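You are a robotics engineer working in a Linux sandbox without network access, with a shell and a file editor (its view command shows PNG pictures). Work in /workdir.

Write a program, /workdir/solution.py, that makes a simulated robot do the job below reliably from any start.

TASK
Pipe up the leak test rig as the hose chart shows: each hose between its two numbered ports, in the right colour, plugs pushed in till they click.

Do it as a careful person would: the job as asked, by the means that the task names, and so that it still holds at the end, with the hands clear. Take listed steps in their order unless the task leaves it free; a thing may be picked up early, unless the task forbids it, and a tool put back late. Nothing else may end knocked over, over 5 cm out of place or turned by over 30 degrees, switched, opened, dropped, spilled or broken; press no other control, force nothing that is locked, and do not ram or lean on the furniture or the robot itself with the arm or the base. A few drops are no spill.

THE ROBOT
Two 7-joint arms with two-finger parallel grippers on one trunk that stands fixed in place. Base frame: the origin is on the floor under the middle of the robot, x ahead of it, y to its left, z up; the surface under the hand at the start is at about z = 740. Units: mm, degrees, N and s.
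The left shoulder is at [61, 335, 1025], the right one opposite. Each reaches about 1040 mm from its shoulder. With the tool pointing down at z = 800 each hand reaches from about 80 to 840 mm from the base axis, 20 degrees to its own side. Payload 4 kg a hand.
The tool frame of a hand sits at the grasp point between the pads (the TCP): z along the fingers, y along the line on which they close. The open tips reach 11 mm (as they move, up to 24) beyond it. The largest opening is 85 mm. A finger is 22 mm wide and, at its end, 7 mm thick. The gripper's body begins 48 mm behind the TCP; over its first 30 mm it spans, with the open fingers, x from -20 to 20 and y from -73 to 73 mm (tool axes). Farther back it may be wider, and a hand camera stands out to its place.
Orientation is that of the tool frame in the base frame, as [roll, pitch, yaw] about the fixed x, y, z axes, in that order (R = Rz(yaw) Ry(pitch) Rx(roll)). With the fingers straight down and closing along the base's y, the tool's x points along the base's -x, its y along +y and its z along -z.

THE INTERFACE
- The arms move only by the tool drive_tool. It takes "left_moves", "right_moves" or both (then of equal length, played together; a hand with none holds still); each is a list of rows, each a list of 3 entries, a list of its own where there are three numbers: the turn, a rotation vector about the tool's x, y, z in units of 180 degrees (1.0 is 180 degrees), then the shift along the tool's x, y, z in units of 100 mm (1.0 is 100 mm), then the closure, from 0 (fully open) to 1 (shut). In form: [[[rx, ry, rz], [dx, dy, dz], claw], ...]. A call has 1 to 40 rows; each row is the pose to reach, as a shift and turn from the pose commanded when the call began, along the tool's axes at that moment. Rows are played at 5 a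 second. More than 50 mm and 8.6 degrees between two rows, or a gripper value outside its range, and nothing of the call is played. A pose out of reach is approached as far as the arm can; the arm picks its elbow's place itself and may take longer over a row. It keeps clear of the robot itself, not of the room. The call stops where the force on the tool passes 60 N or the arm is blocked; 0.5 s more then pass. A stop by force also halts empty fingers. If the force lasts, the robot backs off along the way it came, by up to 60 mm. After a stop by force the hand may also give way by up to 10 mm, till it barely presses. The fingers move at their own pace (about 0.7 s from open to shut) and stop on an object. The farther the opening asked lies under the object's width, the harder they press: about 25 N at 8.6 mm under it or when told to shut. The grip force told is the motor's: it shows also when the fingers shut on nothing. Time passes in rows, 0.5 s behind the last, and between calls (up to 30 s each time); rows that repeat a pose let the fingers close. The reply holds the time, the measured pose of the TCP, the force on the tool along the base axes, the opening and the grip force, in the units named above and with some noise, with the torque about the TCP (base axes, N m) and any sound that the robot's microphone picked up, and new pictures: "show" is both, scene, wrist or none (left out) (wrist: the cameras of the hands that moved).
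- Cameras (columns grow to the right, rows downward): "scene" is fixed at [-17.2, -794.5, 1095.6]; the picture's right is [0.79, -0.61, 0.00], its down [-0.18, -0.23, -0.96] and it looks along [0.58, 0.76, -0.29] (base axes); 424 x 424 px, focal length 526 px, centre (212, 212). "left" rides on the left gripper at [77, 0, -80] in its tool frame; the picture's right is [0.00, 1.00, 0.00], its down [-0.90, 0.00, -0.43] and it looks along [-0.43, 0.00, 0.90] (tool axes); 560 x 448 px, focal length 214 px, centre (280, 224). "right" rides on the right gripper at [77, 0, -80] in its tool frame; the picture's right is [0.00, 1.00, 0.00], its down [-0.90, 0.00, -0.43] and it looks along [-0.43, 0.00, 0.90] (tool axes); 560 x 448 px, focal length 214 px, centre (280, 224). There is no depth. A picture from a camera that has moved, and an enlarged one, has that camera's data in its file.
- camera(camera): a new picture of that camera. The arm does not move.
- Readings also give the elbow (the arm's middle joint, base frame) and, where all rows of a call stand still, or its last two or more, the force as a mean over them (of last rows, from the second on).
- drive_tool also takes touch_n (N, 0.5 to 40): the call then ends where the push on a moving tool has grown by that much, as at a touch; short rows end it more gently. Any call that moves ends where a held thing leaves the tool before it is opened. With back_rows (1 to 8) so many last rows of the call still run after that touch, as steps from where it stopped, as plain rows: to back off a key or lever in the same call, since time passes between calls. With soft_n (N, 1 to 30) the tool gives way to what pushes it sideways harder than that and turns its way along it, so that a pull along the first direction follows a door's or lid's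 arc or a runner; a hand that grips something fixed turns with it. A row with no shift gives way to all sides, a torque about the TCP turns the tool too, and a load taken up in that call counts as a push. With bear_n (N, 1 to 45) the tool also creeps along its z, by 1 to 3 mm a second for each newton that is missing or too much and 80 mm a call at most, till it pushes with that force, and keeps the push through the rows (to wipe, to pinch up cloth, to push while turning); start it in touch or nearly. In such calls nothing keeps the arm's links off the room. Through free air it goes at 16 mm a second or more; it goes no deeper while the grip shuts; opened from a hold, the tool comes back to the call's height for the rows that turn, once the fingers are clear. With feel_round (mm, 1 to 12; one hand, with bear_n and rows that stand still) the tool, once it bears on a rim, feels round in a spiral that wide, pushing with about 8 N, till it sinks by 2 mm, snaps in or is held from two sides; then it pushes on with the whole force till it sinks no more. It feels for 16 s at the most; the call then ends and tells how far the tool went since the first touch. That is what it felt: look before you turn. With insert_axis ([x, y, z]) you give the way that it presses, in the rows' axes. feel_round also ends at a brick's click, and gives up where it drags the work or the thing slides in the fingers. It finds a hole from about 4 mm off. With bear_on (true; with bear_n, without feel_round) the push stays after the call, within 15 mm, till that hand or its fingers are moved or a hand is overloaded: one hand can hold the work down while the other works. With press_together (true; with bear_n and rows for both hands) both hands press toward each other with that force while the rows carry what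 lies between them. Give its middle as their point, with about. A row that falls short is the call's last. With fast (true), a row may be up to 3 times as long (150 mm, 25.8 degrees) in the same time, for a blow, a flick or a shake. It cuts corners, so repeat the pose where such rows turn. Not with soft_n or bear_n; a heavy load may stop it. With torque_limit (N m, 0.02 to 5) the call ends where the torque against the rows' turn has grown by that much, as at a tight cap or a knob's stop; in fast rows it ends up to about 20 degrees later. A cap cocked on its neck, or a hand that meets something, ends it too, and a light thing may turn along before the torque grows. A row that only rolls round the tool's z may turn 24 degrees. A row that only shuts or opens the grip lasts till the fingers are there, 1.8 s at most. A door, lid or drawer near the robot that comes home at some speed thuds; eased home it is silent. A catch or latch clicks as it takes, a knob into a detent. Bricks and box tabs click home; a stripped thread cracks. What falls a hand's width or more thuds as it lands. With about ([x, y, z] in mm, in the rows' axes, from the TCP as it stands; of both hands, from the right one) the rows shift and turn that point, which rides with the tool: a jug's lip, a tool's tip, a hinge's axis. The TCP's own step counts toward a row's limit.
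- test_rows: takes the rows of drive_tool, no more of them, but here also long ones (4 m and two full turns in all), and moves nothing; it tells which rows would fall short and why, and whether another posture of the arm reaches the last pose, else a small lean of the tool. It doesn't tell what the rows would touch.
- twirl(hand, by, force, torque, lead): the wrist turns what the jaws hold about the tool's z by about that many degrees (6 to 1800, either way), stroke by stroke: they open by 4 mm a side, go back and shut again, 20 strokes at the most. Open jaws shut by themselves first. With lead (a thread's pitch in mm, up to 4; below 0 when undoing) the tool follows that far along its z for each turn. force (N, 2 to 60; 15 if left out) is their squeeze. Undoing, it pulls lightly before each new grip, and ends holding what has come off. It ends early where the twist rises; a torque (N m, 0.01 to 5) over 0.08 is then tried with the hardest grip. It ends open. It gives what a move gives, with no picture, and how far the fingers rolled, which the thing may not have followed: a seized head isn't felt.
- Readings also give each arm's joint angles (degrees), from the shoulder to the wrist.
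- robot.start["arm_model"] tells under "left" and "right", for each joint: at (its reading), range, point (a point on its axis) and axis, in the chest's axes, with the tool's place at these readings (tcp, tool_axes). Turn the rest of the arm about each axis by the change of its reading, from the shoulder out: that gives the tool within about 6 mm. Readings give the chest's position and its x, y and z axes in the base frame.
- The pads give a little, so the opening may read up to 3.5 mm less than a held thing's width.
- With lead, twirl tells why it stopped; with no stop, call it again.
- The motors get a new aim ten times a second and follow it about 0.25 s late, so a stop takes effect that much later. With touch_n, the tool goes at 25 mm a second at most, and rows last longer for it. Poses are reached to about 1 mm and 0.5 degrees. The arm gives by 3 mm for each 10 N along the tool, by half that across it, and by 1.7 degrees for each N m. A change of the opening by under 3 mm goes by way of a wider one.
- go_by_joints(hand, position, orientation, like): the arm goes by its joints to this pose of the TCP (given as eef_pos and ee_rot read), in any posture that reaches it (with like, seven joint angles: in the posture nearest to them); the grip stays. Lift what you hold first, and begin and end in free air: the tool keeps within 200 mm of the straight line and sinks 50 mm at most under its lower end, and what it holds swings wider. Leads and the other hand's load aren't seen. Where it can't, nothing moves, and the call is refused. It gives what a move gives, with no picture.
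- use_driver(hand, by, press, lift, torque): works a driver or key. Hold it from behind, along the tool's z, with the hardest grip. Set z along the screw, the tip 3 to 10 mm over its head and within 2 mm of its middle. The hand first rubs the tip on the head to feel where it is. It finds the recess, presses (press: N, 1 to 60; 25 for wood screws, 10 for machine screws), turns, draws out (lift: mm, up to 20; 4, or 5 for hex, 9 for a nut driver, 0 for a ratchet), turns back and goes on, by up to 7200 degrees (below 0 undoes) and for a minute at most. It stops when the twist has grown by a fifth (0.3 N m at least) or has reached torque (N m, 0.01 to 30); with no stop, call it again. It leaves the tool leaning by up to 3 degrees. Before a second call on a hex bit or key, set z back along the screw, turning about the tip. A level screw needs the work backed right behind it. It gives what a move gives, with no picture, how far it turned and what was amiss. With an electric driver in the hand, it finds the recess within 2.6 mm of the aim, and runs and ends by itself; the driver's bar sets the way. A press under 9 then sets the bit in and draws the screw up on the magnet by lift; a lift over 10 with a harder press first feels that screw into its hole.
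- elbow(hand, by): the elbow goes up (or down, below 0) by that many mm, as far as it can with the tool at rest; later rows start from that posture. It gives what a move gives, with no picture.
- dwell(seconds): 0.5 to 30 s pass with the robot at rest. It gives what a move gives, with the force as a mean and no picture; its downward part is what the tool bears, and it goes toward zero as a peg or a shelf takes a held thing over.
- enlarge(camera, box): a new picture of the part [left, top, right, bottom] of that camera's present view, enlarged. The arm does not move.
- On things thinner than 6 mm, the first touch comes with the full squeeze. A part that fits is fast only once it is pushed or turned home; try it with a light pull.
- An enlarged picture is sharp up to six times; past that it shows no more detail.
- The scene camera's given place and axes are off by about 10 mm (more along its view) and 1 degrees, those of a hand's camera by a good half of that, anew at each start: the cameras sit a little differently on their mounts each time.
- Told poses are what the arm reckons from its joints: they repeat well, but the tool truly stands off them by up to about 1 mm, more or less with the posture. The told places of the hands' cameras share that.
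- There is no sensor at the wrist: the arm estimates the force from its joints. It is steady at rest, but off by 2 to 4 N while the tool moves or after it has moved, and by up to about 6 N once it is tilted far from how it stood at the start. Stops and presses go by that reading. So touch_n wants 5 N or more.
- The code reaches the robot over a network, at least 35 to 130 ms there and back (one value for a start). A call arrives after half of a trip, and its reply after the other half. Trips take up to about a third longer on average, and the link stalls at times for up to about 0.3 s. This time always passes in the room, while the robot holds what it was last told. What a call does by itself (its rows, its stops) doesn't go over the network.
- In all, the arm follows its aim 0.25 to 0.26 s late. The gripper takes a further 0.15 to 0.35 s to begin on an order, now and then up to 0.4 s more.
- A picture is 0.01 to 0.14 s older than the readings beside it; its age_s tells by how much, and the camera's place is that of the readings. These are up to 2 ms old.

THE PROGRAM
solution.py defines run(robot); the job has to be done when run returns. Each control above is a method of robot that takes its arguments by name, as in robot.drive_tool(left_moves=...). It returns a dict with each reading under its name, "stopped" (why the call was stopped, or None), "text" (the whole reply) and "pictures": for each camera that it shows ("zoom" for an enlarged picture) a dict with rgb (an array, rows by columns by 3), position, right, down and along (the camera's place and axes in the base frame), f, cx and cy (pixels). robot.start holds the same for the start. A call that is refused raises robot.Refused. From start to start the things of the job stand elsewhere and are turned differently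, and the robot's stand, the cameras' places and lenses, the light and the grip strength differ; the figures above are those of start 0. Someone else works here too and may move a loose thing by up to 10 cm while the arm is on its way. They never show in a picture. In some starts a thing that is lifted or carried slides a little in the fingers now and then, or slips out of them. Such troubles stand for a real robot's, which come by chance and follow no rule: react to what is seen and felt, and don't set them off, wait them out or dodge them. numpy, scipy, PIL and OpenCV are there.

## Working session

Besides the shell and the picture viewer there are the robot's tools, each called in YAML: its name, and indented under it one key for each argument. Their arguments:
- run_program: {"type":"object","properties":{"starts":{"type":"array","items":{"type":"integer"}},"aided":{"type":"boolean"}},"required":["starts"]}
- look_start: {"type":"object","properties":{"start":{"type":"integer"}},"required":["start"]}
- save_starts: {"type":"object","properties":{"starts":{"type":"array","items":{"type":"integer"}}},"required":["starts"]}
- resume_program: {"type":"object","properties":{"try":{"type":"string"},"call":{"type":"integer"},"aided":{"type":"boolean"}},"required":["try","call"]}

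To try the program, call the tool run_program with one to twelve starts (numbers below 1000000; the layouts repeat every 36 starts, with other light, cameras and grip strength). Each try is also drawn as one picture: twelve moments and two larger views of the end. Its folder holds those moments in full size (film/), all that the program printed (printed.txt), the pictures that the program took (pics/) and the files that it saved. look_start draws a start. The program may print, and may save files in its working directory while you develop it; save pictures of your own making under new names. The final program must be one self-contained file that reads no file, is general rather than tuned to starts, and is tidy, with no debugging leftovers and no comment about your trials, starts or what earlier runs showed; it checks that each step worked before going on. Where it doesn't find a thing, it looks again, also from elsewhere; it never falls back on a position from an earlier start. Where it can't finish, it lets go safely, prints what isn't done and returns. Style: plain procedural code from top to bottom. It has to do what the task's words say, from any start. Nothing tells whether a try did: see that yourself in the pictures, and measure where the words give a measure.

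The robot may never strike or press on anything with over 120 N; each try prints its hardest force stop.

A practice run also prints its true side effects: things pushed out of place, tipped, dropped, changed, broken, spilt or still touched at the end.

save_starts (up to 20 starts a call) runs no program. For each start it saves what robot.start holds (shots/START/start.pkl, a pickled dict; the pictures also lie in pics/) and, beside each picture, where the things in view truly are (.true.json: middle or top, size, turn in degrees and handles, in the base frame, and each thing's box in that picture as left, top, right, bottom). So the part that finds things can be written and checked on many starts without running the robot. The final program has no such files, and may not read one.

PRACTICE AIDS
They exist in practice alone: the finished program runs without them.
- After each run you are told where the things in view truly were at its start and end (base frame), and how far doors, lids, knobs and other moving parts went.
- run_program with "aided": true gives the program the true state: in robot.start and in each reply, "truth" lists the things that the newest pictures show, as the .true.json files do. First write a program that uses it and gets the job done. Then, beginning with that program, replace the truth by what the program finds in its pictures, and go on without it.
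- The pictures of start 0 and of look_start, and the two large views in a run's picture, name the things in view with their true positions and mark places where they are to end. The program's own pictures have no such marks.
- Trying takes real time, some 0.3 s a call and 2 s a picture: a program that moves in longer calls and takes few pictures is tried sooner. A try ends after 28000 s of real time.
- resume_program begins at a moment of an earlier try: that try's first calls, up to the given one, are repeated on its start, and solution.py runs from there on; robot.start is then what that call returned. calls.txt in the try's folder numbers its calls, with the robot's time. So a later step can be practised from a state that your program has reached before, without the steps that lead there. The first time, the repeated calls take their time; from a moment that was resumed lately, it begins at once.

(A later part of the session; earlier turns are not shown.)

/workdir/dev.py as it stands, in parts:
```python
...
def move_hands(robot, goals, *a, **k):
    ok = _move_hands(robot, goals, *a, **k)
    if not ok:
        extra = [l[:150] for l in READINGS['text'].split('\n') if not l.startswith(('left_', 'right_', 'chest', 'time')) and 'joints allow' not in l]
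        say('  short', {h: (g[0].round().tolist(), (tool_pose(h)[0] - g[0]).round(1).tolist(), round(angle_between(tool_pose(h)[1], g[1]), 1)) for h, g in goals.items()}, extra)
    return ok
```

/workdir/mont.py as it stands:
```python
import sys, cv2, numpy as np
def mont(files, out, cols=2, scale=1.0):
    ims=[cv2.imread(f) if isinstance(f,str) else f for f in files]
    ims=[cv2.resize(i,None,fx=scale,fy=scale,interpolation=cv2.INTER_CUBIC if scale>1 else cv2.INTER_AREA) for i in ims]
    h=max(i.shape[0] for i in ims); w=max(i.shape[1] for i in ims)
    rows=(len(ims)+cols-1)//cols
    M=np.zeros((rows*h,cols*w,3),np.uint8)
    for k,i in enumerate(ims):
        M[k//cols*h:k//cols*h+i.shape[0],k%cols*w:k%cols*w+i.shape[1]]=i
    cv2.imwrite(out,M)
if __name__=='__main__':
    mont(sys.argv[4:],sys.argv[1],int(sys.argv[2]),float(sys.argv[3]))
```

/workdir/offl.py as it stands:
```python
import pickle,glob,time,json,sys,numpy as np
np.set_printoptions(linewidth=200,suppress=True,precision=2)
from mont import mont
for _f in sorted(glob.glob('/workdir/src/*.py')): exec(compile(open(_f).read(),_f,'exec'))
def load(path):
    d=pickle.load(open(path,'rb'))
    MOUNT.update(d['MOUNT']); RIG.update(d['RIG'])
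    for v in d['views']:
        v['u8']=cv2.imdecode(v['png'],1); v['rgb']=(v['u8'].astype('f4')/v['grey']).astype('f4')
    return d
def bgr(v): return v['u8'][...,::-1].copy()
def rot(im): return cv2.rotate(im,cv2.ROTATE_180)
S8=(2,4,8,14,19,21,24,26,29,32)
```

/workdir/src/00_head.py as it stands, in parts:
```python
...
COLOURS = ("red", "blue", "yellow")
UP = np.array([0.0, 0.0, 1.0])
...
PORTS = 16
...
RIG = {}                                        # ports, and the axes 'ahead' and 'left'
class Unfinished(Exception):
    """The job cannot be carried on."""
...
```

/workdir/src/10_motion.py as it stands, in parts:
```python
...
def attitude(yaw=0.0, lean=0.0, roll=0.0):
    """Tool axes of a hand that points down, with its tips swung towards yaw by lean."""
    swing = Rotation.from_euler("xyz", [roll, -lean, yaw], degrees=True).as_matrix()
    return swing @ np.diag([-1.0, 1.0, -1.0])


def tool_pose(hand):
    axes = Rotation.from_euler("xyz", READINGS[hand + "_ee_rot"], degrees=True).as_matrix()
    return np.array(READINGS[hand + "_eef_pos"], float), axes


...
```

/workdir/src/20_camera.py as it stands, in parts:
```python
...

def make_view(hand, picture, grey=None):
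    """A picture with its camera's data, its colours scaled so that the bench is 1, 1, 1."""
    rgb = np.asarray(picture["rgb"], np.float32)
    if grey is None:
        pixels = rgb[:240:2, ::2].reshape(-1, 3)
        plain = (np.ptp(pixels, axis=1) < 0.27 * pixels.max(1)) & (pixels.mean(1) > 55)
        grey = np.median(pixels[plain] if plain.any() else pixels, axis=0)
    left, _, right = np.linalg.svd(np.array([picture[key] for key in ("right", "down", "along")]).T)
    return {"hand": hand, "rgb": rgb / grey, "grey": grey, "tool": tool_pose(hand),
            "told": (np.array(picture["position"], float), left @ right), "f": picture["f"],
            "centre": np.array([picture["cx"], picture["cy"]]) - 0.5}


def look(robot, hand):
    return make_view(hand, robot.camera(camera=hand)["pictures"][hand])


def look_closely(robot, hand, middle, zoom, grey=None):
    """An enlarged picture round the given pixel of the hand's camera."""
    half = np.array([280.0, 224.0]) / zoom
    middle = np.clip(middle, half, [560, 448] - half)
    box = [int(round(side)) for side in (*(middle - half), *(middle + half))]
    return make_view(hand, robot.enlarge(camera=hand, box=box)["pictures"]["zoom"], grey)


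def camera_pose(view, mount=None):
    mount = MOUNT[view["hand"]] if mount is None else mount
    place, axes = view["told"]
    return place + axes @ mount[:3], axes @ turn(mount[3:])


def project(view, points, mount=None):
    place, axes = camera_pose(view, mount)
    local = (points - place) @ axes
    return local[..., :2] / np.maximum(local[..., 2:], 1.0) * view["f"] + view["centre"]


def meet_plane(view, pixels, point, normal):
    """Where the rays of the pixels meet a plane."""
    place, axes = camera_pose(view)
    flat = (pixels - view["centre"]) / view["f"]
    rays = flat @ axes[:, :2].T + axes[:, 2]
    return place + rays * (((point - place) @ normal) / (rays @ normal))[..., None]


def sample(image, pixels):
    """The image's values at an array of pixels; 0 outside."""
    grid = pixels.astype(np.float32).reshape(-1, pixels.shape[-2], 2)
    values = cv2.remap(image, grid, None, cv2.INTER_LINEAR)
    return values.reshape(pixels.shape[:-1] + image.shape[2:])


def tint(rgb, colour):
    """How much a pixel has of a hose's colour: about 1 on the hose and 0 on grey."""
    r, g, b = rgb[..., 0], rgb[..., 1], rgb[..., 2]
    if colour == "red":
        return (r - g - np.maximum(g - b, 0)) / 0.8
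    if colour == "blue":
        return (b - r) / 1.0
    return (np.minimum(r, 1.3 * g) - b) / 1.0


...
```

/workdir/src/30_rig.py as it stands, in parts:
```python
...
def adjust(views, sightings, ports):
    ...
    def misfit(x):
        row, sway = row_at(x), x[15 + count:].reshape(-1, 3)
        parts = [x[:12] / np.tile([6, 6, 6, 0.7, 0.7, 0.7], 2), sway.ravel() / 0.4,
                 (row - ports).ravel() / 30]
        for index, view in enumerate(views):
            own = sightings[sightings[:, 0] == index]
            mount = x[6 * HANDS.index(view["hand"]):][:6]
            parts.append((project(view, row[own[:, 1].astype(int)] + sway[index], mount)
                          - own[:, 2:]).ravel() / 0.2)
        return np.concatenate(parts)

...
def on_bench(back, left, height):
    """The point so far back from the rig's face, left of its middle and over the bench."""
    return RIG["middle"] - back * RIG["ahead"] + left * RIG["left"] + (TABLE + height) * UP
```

View /workdir/v/a.png

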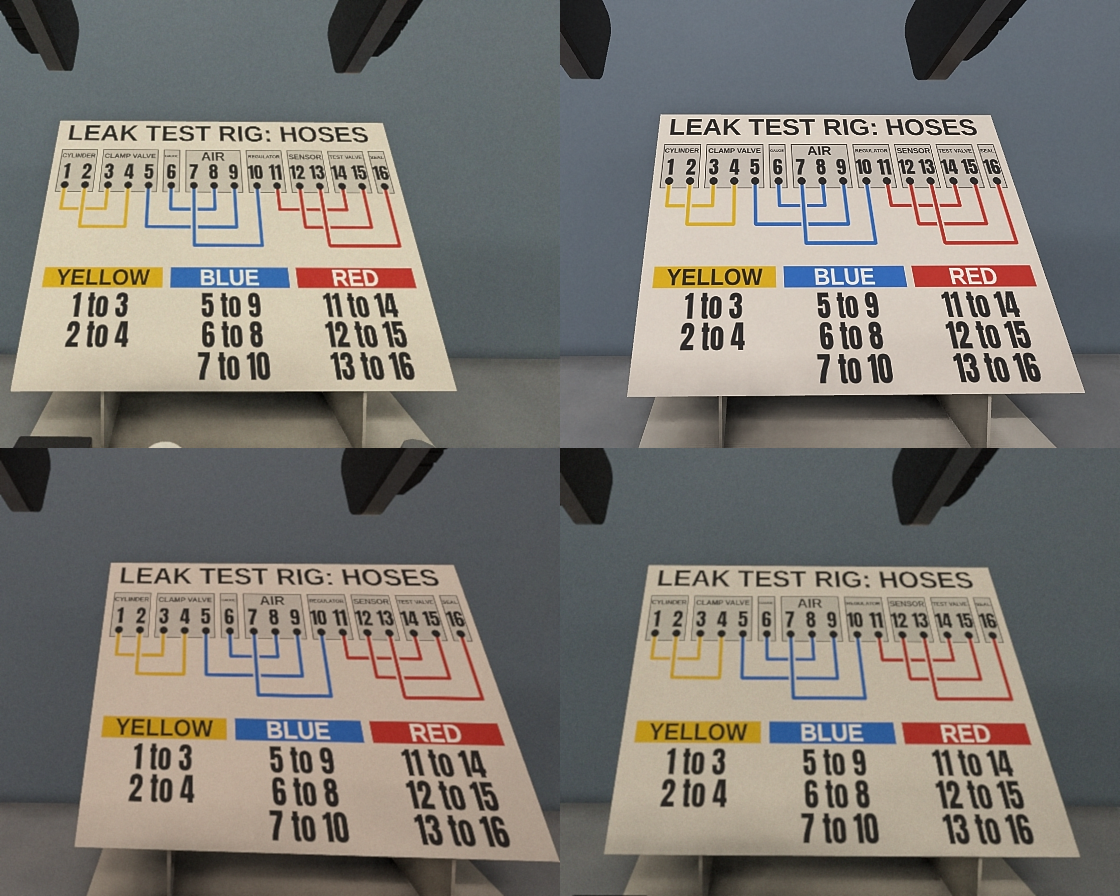

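View /workdir/v/b.png

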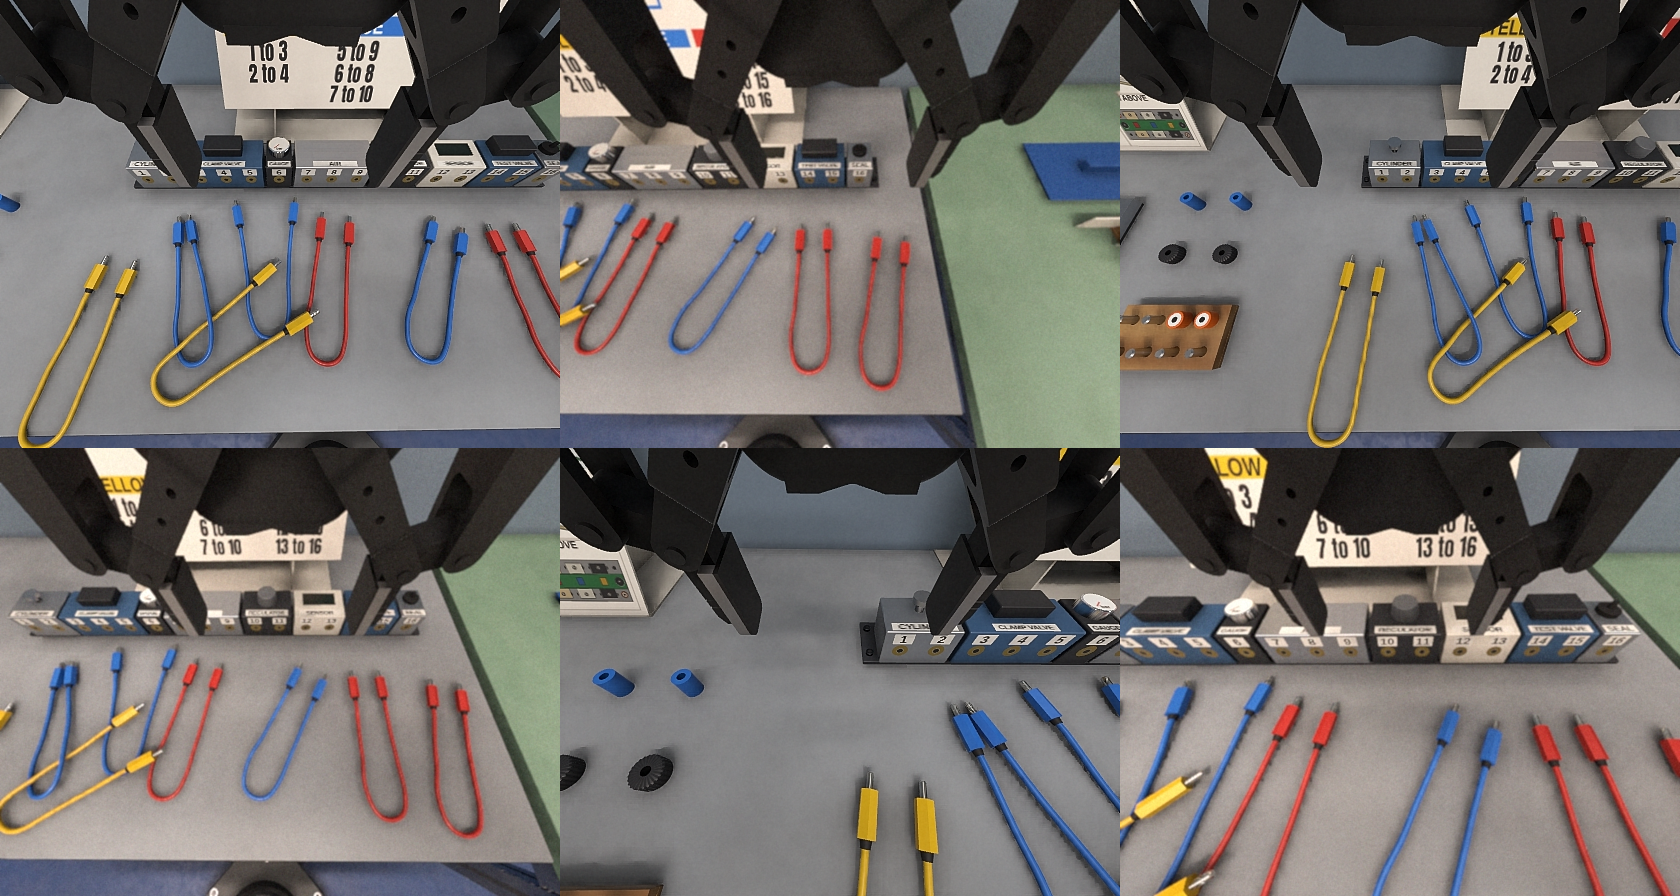

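```bash
cd /workdir && sed -i 's/np.tile(\[6, 6, 6, 0.7, 0.7, 0.7\], 2)/np.tile([5, 5, 9, 0.7, 0.7, 0.7], 2)/' src/30_rig.py && cat > src/40_chart.py <<'E'


# ---------------------------------------------------------------- the chart

def flat_card(view):
    """The largest white card in the view, upright and square on, with its paper at 1, 1, 1."""
    light = cv2.GaussianBlur(view["rgb"][..., 0], (0, 0), 1.0)
    paper = light > 0.78 * np.percentile(light, 92)
    paper = ndimage.binary_opening(ndimage.binary_fill_holes(paper), np.ones((15, 15)))
    outlines = cv2.findContours(paper.astype(np.uint8), cv2.RETR_EXTERNAL, cv2.CHAIN_APPROX_NONE)[0]
    if not outlines:
        return None
    outline = max(outlines, key=cv2.contourArea)
    corners = cv2.approxPolyN(outline, 4, ensure_convex=True).reshape(-1, 2).astype(np.float32)
    if len(corners) != 4:
        return None
    places = meet_plane(view, corners, on_bench(-150, 0, 0), RIG["ahead"])
    places -= places.mean(0)
    order = np.argsort(np.arctan2(places[:, 2], places @ RIG["left"]))
    frame = np.float32([[800, 600], [0, 600], [0, 0], [800, 0]])
    card = cv2.warpPerspective(view["rgb"], cv2.getPerspectiveTransform(corners[order], frame), (800, 600))
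    return card / np.percentile(card.reshape(-1, 3), 75, axis=0)


def chart_lines(card):
    """For each line that hangs from the row of ports: its colour, its column and the row of its end."""
    lines = []
    for colour in COLOURS:
        ink = tint(card, colour)
        ink = ink > 0.4 * np.percentile(ink, 99)
        ink &= ~ndimage.binary_dilation(ndimage.binary_opening(ink, np.ones((16, 24))), iterations=30)
        strokes = ndimage.binary_opening(ndimage.binary_closing(ink, np.ones((14, 1))), np.ones((22, 1)))
        for rows, columns in ndimage.find_objects(ndimage.label(strokes)[0]):
            lines.append((colour, (columns.start + columns.stop) // 2, rows.start, rows.stop, ink))
    top = np.median([line[2] for line in lines] or [0])
    return sorted((line for line in lines if abs(line[2] - top) < 20), key=lambda line: line[1])


def chart_links(card):
    """The hoses that the card's diagram shows, as (colour, left port, right port); None if unclear."""
    lines = chart_lines(card)
    links = []
    for (first, a), (second, b) in itertools.combinations(enumerate(lines), 2):
        if a[0] == b[0] and abs(a[3] - b[3]) < 14:
            bar = a[4][min(a[3], b[3]) - 10:max(a[3], b[3]) + 2, a[1]:b[1]]
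            if bar.any(0).mean() > 0.7:
                links.append((a[0], first, second))
    return links if sorted(port for link in links for port in link[1:]) == list(range(PORTS)) else None


def read_chart(robot):
    for back, left, height, lean in ((130, 90, 350, 62), (110, 40, 330, 62), (150, 130, 330, 66),
                                     (90, 70, 370, 55)):
        move_hands(robot, {"left": (on_bench(back, left, height), attitude(0, lean)),
                           "right": (on_bench(200, -330, 300), attitude())}, rest=1)
        view = look(robot, "left")
        for zoom in (1.8, 1.4):
            middle = project(view, on_bench(-150, 0, 230))
            card = flat_card(look_closely(robot, "left", middle, zoom, view["grey"]))
            links = None if card is None else chart_links(card)
            if links:
                return links
    raise Unfinished("the hose chart could not be read")
E
cat > t1.py <<'E'
from offl import *
ims=[]
for s in S8:
    d=load(f'runs/008_start{s}/chart.pkl')
    t=time.time()
    c=flat_card(d['views'][1])
    print(s,[(l[0][0],l[1],l[2],l[3]) for l in chart_lines(c)]); print(chart_links(c),time.time()-t)
    ims.append(np.clip(c[...,::-1]*220,0,255).astype('u1'))
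mont(ims,'v/a.png',4,0.4)
E
python t1.py
```

```text
2 [('y', 36, 189, 245), ('y', 82, 189, 288), ('y', 134, 189, 245), ('y', 180, 189, 287), ('b', 226, 190, 288), ('b', 277, 190, 246), ('b', 329, 189, 330), ('b', 375, 189, 246), ('b', 420, 189, 288), ('b', 472, 189, 329), ('r', 518, 190, 244), ('r', 569, 190, 287), ('r', 615, 190, 329), ('r', 667, 189, 245), ('r', 713, 189, 287), ('r', 764, 189, 329)]
[('yellow', 0, 2), ('yellow', 1, 3), ('blue', 4, 8), ('blue', 5, 7), ('blue', 6, 9), ('red', 10, 13), ('red', 11, 14), ('red', 12, 15)] 1.136138677597046
4 [('y', 37, 187, 243), ('y', 83, 187, 286), ('y', 134, 187, 244), ('y', 180, 187, 286), ('b', 226, 188, 286), ('b', 278, 188, 243), ('b', 329, 188, 328), ('b', 376, 188, 244), ('b', 421, 188, 286), ('b', 473, 188, 328), ('r', 519, 189, 243), ('r', 570, 189, 286), ('r', 616, 189, 328), ('r', 667, 189, 244), ('r', 714, 189, 286), ('r', 764, 188, 328)]
[('yellow', 0, 2), ('yellow', 1, 3), ('blue', 4, 8), ('blue', 5, 7), ('blue', 6, 9), ('red', 10, 13), ('red', 11, 14), ('red', 12, 15)] 0.9970147609710693
8 [('y', 36, 189, 246), ('y', 82, 189, 288), ('y', 134, 189, 245), ('y', 180, 189, 288), ('b', 226, 190, 288), ('b', 278, 190, 245), ('b', 329, 190, 330), ('b', 375, 190, 245), ('b', 421, 189, 287), ('b', 473, 189, 329), ('r', 519, 189, 245), ('r', 570, 189, 287), ('r', 616, 188, 328), ('r', 667, 189, 244), ('r', 713, 189, 287), ('r', 764, 189, 328)]
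[('yellow', 0, 2), ('yellow', 1, 3), ('blue', 4, 8), ('blue', 5, 7), ('blue', 6, 9), ('red', 10, 13), ('red', 11, 14), ('red', 12, 15)] 1.0285661220550537
14 [('y', 36, 188, 244), ('y', 82, 187, 287), ('y', 134, 188, 245), ('y', 180, 188, 286), ('b', 226, 188, 287), ('b', 277, 188, 245), ('b', 329, 189, 329), ('b', 375, 189, 244), ('b', 421, 188, 287), ('b', 472, 189, 329), ('r', 519, 189, 244), ('r', 570, 189, 287), ('r', 616, 189, 329), ('r', 667, 189, 245), ('r', 713, 190, 287), ('r', 764, 190, 329)]
[('yellow', 0, 2), ('yellow', 1, 3), ('blue', 4, 8), ('blue', 5, 7), ('blue', 6, 9), ('red', 10, 13), ('red', 11, 14), ('red', 12, 15)] 1.0161383152008057
19 [('y', 36, 187, 244), ('y', 82, 187, 286), ('y', 134, 188, 243), ('y', 180, 188, 286), ('b', 226, 188, 286), ('b', 277, 188, 243), ('b', 329, 188, 328), ('b', 375, 188, 243), ('b', 421, 189, 287), ('b', 473, 189, 329), ('r', 519, 188, 243), ('r', 570, 189, 287), ('r', 616, 189, 329), ('r', 667, 189, 244), ('r', 714, 189, 286), ('r', 765, 189, 329)]
[('yellow', 0, 2), ('yellow', 1, 3), ('blue', 4, 8), ('blue', 5, 7), ('blue', 6, 9), ('red', 10, 13), ('red', 11, 14), ('red', 12, 15)] 1.0049645900726318
21 [('y', 36, 189, 245), ('y', 82, 189, 288), ('y', 133, 190, 245), ('y', 179, 189, 287), ('b', 225, 189, 287), ('b', 276, 189, 245), ('b', 328, 189, 329), ('b', 374, 189, 245), ('b', 420, 189, 288), ('b', 471, 189, 329), ('r', 517, 189, 244), ('r', 569, 189, 287), ('r', 615, 189, 329), ('r', 666, 189, 245), ('r', 713, 189, 287), ('r', 764, 189, 329)]
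[('yellow', 0, 2), ('yellow', 1, 3), ('blue', 4, 8), ('blue', 5, 7), ('blue', 6, 9), ('red', 10, 13), ('red', 11, 14), ('red', 12, 15)] 1.0831739902496338
24 [('y', 37, 190, 246), ('y', 83, 190, 289), ('y', 134, 190, 246), ('y', 180, 190, 288), ('b', 227, 190, 289), ('b', 278, 190, 246), ('b', 330, 190, 330), ('b', 376, 190, 245), ('b', 422, 190, 288), ('b', 473, 190, 330), ('r', 519, 190, 245), ('r', 570, 189, 287), ('r', 616, 189, 329), ('r', 668, 189, 245), ('r', 714, 189, 286), ('r', 765, 189, 329)]
[('yellow', 0, 2), ('yellow', 1, 3), ('blue', 4, 8), ('blue', 5, 7), ('blue', 6, 9), ('red', 10, 13), ('red', 11, 14), ('red', 12, 15)] 1.0979187488555908
26 [('y', 20, 166, 219), ('y', 62, 166, 261), ('y', 119, 166, 219), ('y', 162, 166, 260), ('b', 210, 167, 261), ('b', 266, 168, 220), ('b', 313, 167, 302), ('b', 366, 168, 219), ('b', 410, 167, 260), ('b', 461, 167, 302), ('r', 512, 167, 219), ('r', 563, 167, 260), ('r', 609, 167, 302), ('r', 664, 167, 218), ('r', 710, 167, 259), ('r', 762, 167, 301)]
[('yellow', 0, 2), ('yellow', 1, 3), ('blue', 4, 8), ('blue', 5, 7), ('blue', 6, 9), ('red', 10, 13), ('red', 11, 14), ('red', 12, 15)] 1.004404067993164
29 [('y', 36, 189, 245), ('y', 81, 190, 288), ('y', 133, 189, 246), ('y', 179, 189, 288), ('b', 225, 190, 288), ('b', 276, 190, 245), ('b', 328, 189, 329), ('b', 374, 190, 246), ('b', 420, 190, 287), ('b', 472, 189, 329), ('r', 518, 189, 245), ('r', 569, 189, 286), ('r', 616, 189, 329), ('r', 667, 189, 245), ('r', 714, 189, 286), ('r', 765, 189, 328)]
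[('yellow', 0, 2), ('yellow', 1, 3), ('blue', 4, 8), ('blue', 5, 7), ('blue', 6, 9), ('red', 10, 13), ('red', 11, 14), ('red', 12, 15)] 1.0588157176971436
32 [('y', 37, 188, 244), ('y', 83, 188, 287), ('y', 134, 188, 245), ('y', 180, 188, 288), ('b', 226, 189, 287), ('b', 278, 189, 245), ('b', 329, 189, 329), ('b', 375, 189, 245), ('b', 421, 189, 287), ('b', 473, 190, 329), ('r', 519, 190, 245), ('r', 570, 190, 287), ('r', 616, 190, 329), ('r', 668, 190, 244), ('r', 714, 189, 287), ('r', 765, 189, 329)]
[('yellow', 0, 2), ('yellow', 1, 3), ('blue', 4, 8), ('blue', 5, 7), ('blue', 6, 9), ('red', 10, 13), ('red', 11, 14), ('red', 12, 15)] 1.009063959121704
```

View /workdir/v/a.png

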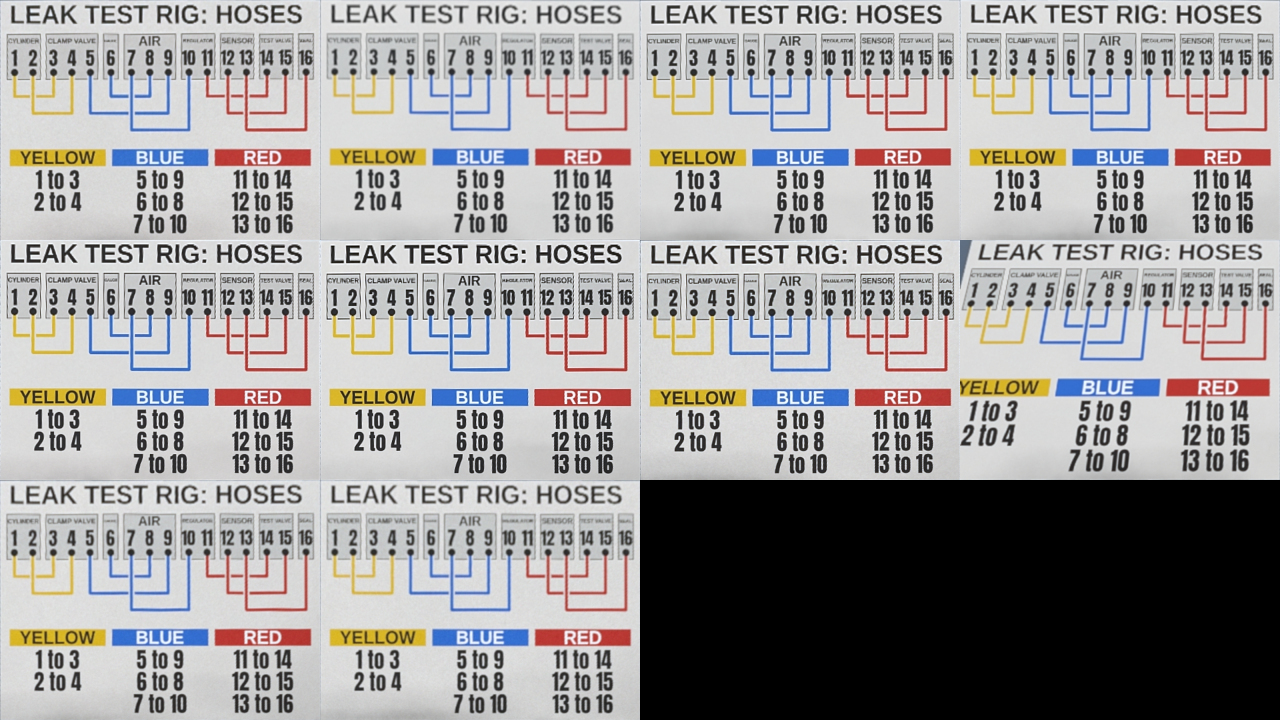

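```bash
cd /workdir
sed -i 's/paper = light > 0.78 \* np.percentile(light, 92)/paper = light > 0.72 * np.percentile(light, 92)/' src/40_chart.py && cat > t1.py <<'E'
from offl import *
for s in S8:
    d=load(f'runs/008_start{s}/chart.pkl')
    c=flat_card(d['views'][1])
    L=chart_lines(c); print(s,L[0][1:4],L[-1][1:4],chart_links(c) is not None)
E
python t1.py
cat > t2.py <<'E'
from offl import *
# ortho views of the bench in rig coordinates, to find the bench's edges
ims=[]
for s in S8:
    d=load(f'runs/008_start{s}/survey.pkl')
    B,L=np.mgrid[-20:420:2.,560:-520:-2.]
    P=RIG['middle']-B[...,None]*RIG['ahead']+L[...,None]*RIG['left']+740*UP
    out=np.zeros(P.shape,'u1')
    for i,(lo,hi) in {2:(205,999),0:(0,205),3:(-205,0),1:(-999,-205)}.items():
        im=sample(d['views'][i]['u8'],project(d['views'][i],P)); m=(L>=lo)&(L<hi); out[m]=im[m]
    out=out[...,::-1].copy()
    for b in (100,200,300,350): cv2.line(out,(0,(b+20)//2),(12,(b+20)//2),(255,255,255))
    cv2.putText(out,str(s),(20,200),0,0.7,(255,255,255),2)
    ims.append(out)
mont(ims,'v/a.png',3)
E
python t2.py
```

```text
2 (36, 189, 245) (764, 189, 329) True
4 (37, 187, 243) (764, 189, 328) True
8 (36, 187, 243) (764, 191, 329) True
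14 (37, 189, 245) (764, 190, 329) True
19 (37, 190, 246) (764, 190, 329) True
21 (36, 188, 244) (763, 189, 328) True
24 (37, 190, 246) (764, 189, 329) True
26 (20, 166, 219) (762, 168, 302) True
29 (37, 189, 245) (764, 189, 328) True
32 (37, 188, 244) (763, 189, 328) True
```

View /workdir/v/a.png

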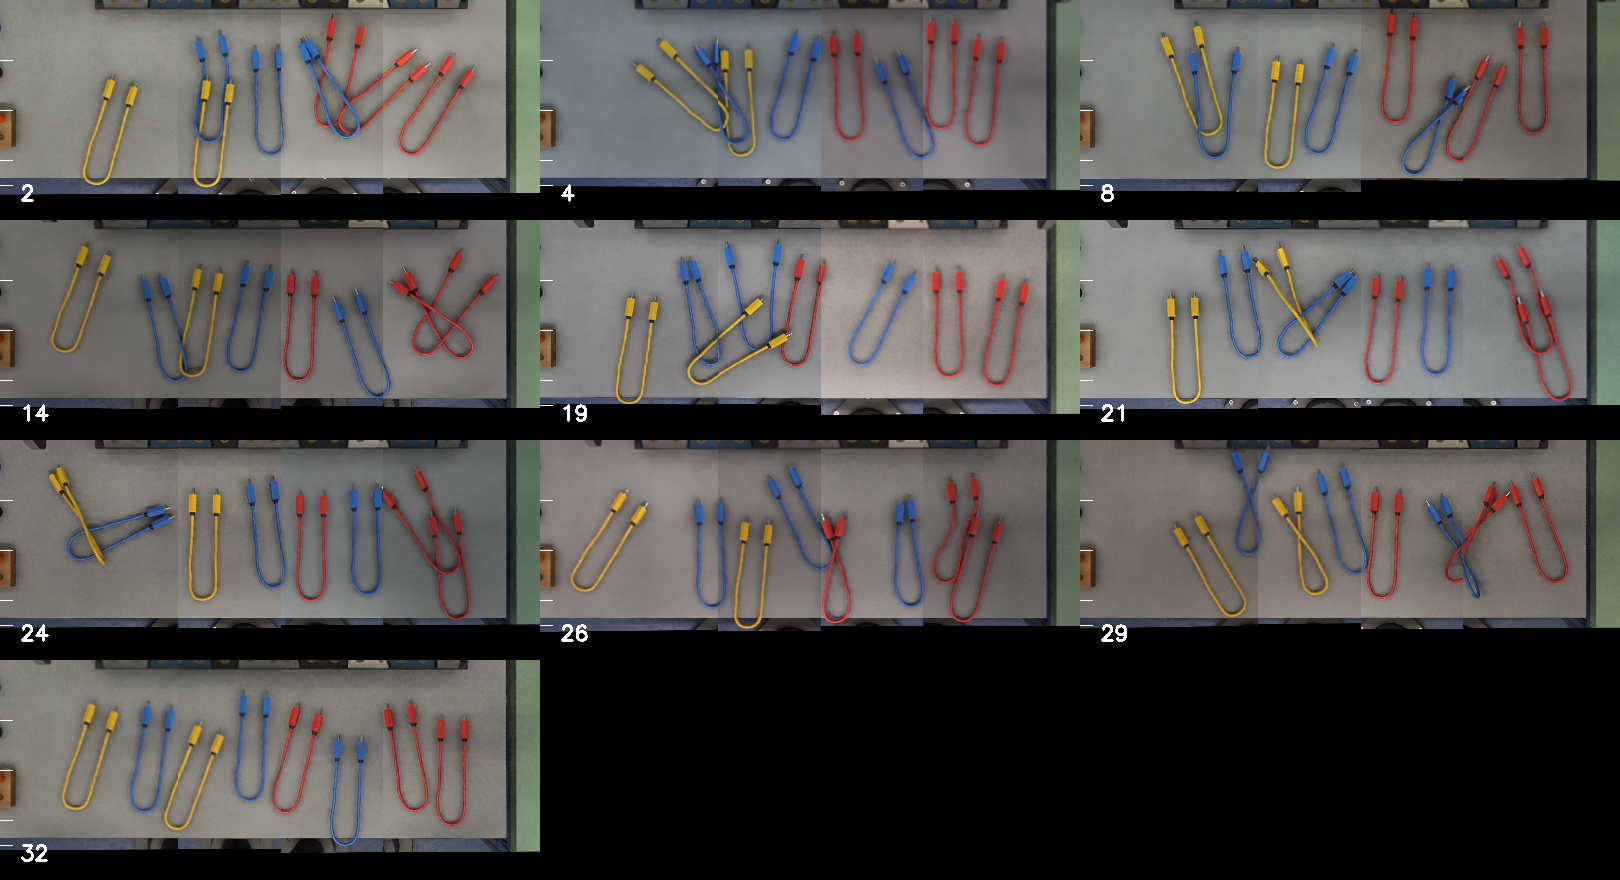

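```bash
cd /workdir && cat > t1.py <<'E'
from offl import *
ims=[]
for s,i in ((2,3),(4,0),(24,1),(29,5),(21,0),(26,3)):
    d=load(f'runs/008_start{s}/survey.pkl')
    v=d['views'][i]; rgb=v['rgb'][:300]
    r,g,b=rgb[...,0],rgb[...,1],rgb[...,2]
    T=np.stack([np.minimum(b-r,3*(g-r)),tint(rgb,'yellow'),tint(rgb,'red')],-1)
    ims+=[rot(bgr(v)[:300]),rot((np.clip(T,0,1)*255).astype('u1')),rot(cv2.cvtColor((np.clip(rgb.max(-1)/1.0,0,1)*255).astype('u1'),cv2.COLOR_GRAY2BGR))]
mont(ims,'v/a.png',3)
E
python t1.py
```

```text
(no output)
```

View /workdir/v/a.png

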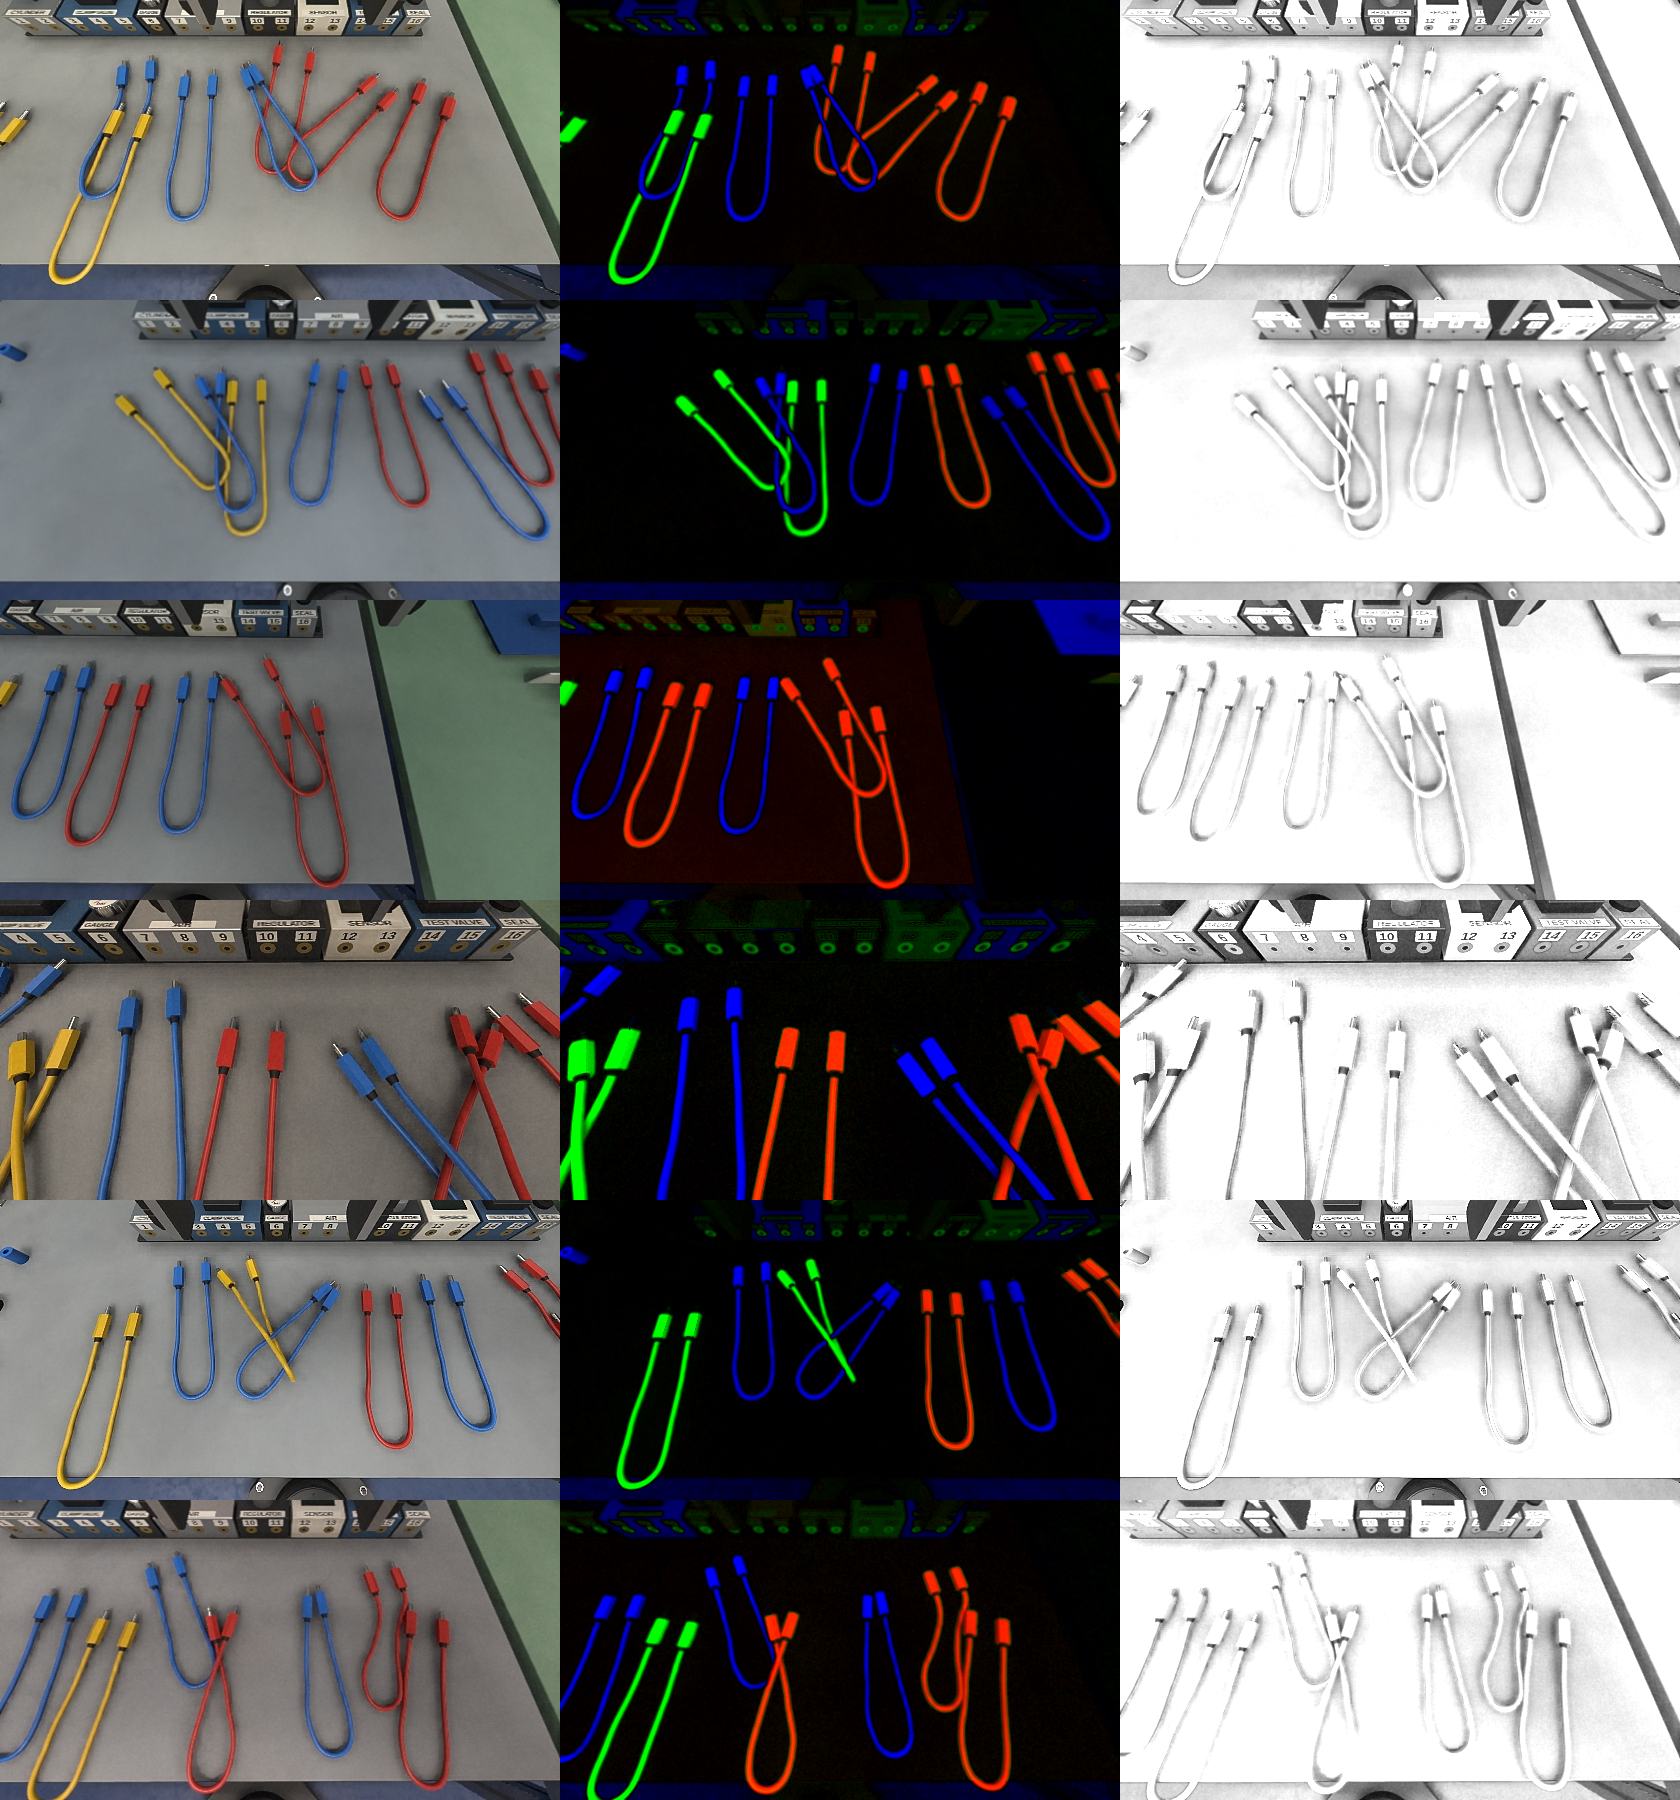

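```bash
cd /workdir && python - <<'E'
import re
p='src/20_camera.py'; s=open(p).read()
a=s.index('def make_view'); b=s.index('def look(')
s=s[:a]+'''def bench_grey(view):
    """The colour that the bare bench has in a picture."""
    pixels = view["rgb"][:240:2, ::2].reshape(-1, 3)
    if RIG:
        back, left = np.mgrid[40:320:7, -420:480:7, 0:1][:2]
        spots = project(view, on_bench(back, left, 0)).reshape(-1, 2)
        spots = spots[np.all((spots > 0) & (spots < [559, 255]), axis=1)].astype(int)
        if len(spots) > 50:
            pixels = view["rgb"][spots[:, 1], spots[:, 0]]
    plain = (np.ptp(pixels, axis=1) < 0.27 * pixels.max(1)) & (pixels.mean(1) > 55)
    return np.median(pixels[plain] if plain.any() else pixels, axis=0) + 0.5


def make_view(hand, picture, grey=None):
    """A picture with its camera's data, its colours scaled so that the bench is 1, 1, 1."""
    left, _, right = np.linalg.svd(np.array([picture[key] for key in ("right", "down", "along")]).T)
    view = {"hand": hand, "rgb": np.array(picture["rgb"], np.float32), "tool": tool_pose(hand),
            "told": (np.array(picture["position"], float), left @ right), "f": picture["f"],
            "centre": np.array([picture["cx"], picture["cy"]]) - 0.5}
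    view["grey"] = bench_grey(view) if grey is None else grey
    view["rgb"] /= view["grey"]
    return view


'''+s[b:]
s=s.replace('''        return (b - r) / 1.0
    return (np.minimum(r, 1.3 * g) - b) / 1.0''','''        return np.minimum(b - r, 3 * (g - r))
    return np.minimum(r, 1.3 * g) - b - np.maximum(r - 1.4 * g, 0)''')
open(p,'w').write(s)
p='offl.py'; s=open(p).read()
s=s.replace("v['rgb']=(v['u8'].astype('f4')/v['grey']).astype('f4')","v['rgb']=v['u8'].astype('f4')\n        if v['f']<300: v['grey']=bench_grey(v)\n        v['rgb']=(v['rgb']/v['grey']).astype('f4')")
open(p,'w').write(s)
E
cat > src/50_survey.py <<'E'


# ---------------------------------------------------------------- the space over the bench

CELL = np.array([2.0, 2.0, 3.0])     # size of a voxel
GRID = (220, 520, 36)                # voxels ahead, to the left and up


def grid_corner():
    return on_bench(436, -500, -3)


def voxel_of(points):
    """Index of each point's voxel in a flattened volume; points outside go to the empty rim."""
    cells = np.rint((points - grid_corner()) / CELL).astype(int)
    return np.ravel_multi_index(np.moveaxis(cells, -1, 0), GRID, mode="clip")


def place_of(voxels):
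    return np.stack(np.unravel_index(voxels, GRID), -1) * CELL + grid_corner()


def votes(view):
    """Each pixel's vote for red, blue, yellow and black along its ray, and the votes' weights."""
    rgb = view["rgb"]
    tints = np.stack([tint(rgb, colour) for colour in COLOURS], -1)
    strongest = np.clip(cv2.dilate(tints, np.ones((5, 5))), 0.4, 0.7)
    shown = np.clip((tints / strongest - 0.2) / 0.75, 0, 1)
    black = np.clip((0.9 - rgb.max(-1, keepdims=True)) / 0.4, 0, 1) * (1 - shown.max(-1, keepdims=True))
    shown = np.concatenate([shown, black], -1)
    weights = 1 - 0.8 * (shown.max(-1, keepdims=True) - shown)
    fingers = cv2.morphologyEx(black, cv2.MORPH_OPEN, np.ones((13, 13)))
    fingers[:250] = 0
    weights[cv2.dilate(fingers, np.ones((17, 17))) > 0.5] = 0
    return np.log(0.1 + 0.9 * shown) * weights, weights


def carve(views):
    """For red, blue, yellow and black: how well all views agree that it fills each voxel."""
    total, weight = np.zeros((2, GRID[2], GRID[0], GRID[1], 4), np.float32)
    for view in views:
        place, axes = camera_pose(view)
        lens = np.array([[view["f"], 0, view["centre"][0]], [0, view["f"], view["centre"][1]], [0, 0, 1]])
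        images = votes(view)
        for layer in range(1, GRID[2] - 1):
            plane = np.c_[[0, CELL[1], 0], [CELL[0], 0, 0], grid_corner() + layer * CELL[2] * UP - place]
            for volume, image in zip((total, weight), images):
                volume[layer] += cv2.warpPerspective(image, lens @ axes.T @ plane, (GRID[1], GRID[0]),
                                                     flags=cv2.INTER_LINEAR | cv2.WARP_INVERSE_MAP)
    agreed = np.exp(total / (weight + 1e-3)) * np.clip(weight - 0.8, 0, 1)
    agreed[:, [0, -1]] = agreed[:, :, [0, -1]] = 0
    return dict(zip(COLOURS + ("black",), np.ascontiguousarray(agreed.transpose(3, 1, 2, 0))))
E
cat > t1.py <<'E'
from offl import *
ims=[]
for s in (2,21,24,29):
    d=load(f'runs/008_start{s}/survey.pkl')
    t=time.time(); V=carve([d['views'][i] for i in (0,1,2,3,6,7)]); print(time.time()-t)
    top=np.stack([V[c].max(2) for c in ('blue','yellow','red')],-1)
    A=np.max([V[c] for c in COLOURS],0)
    hh=cv2.applyColorMap(np.clip((A-0.002*np.arange(36)).argmax(2)*12,0,255).astype('u1'),cv2.COLORMAP_JET)*(A.max(2)>0.7)[...,None]
    ims+=[rot((top*255).astype('u1')),rot(hh.astype('u1'))]
mont(ims,'v/a.png',2,1.7)
E
python t1.py
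```

```text
1.2820472717285156
0.9805574417114258
1.024019479751587
0.9379734992980957
```

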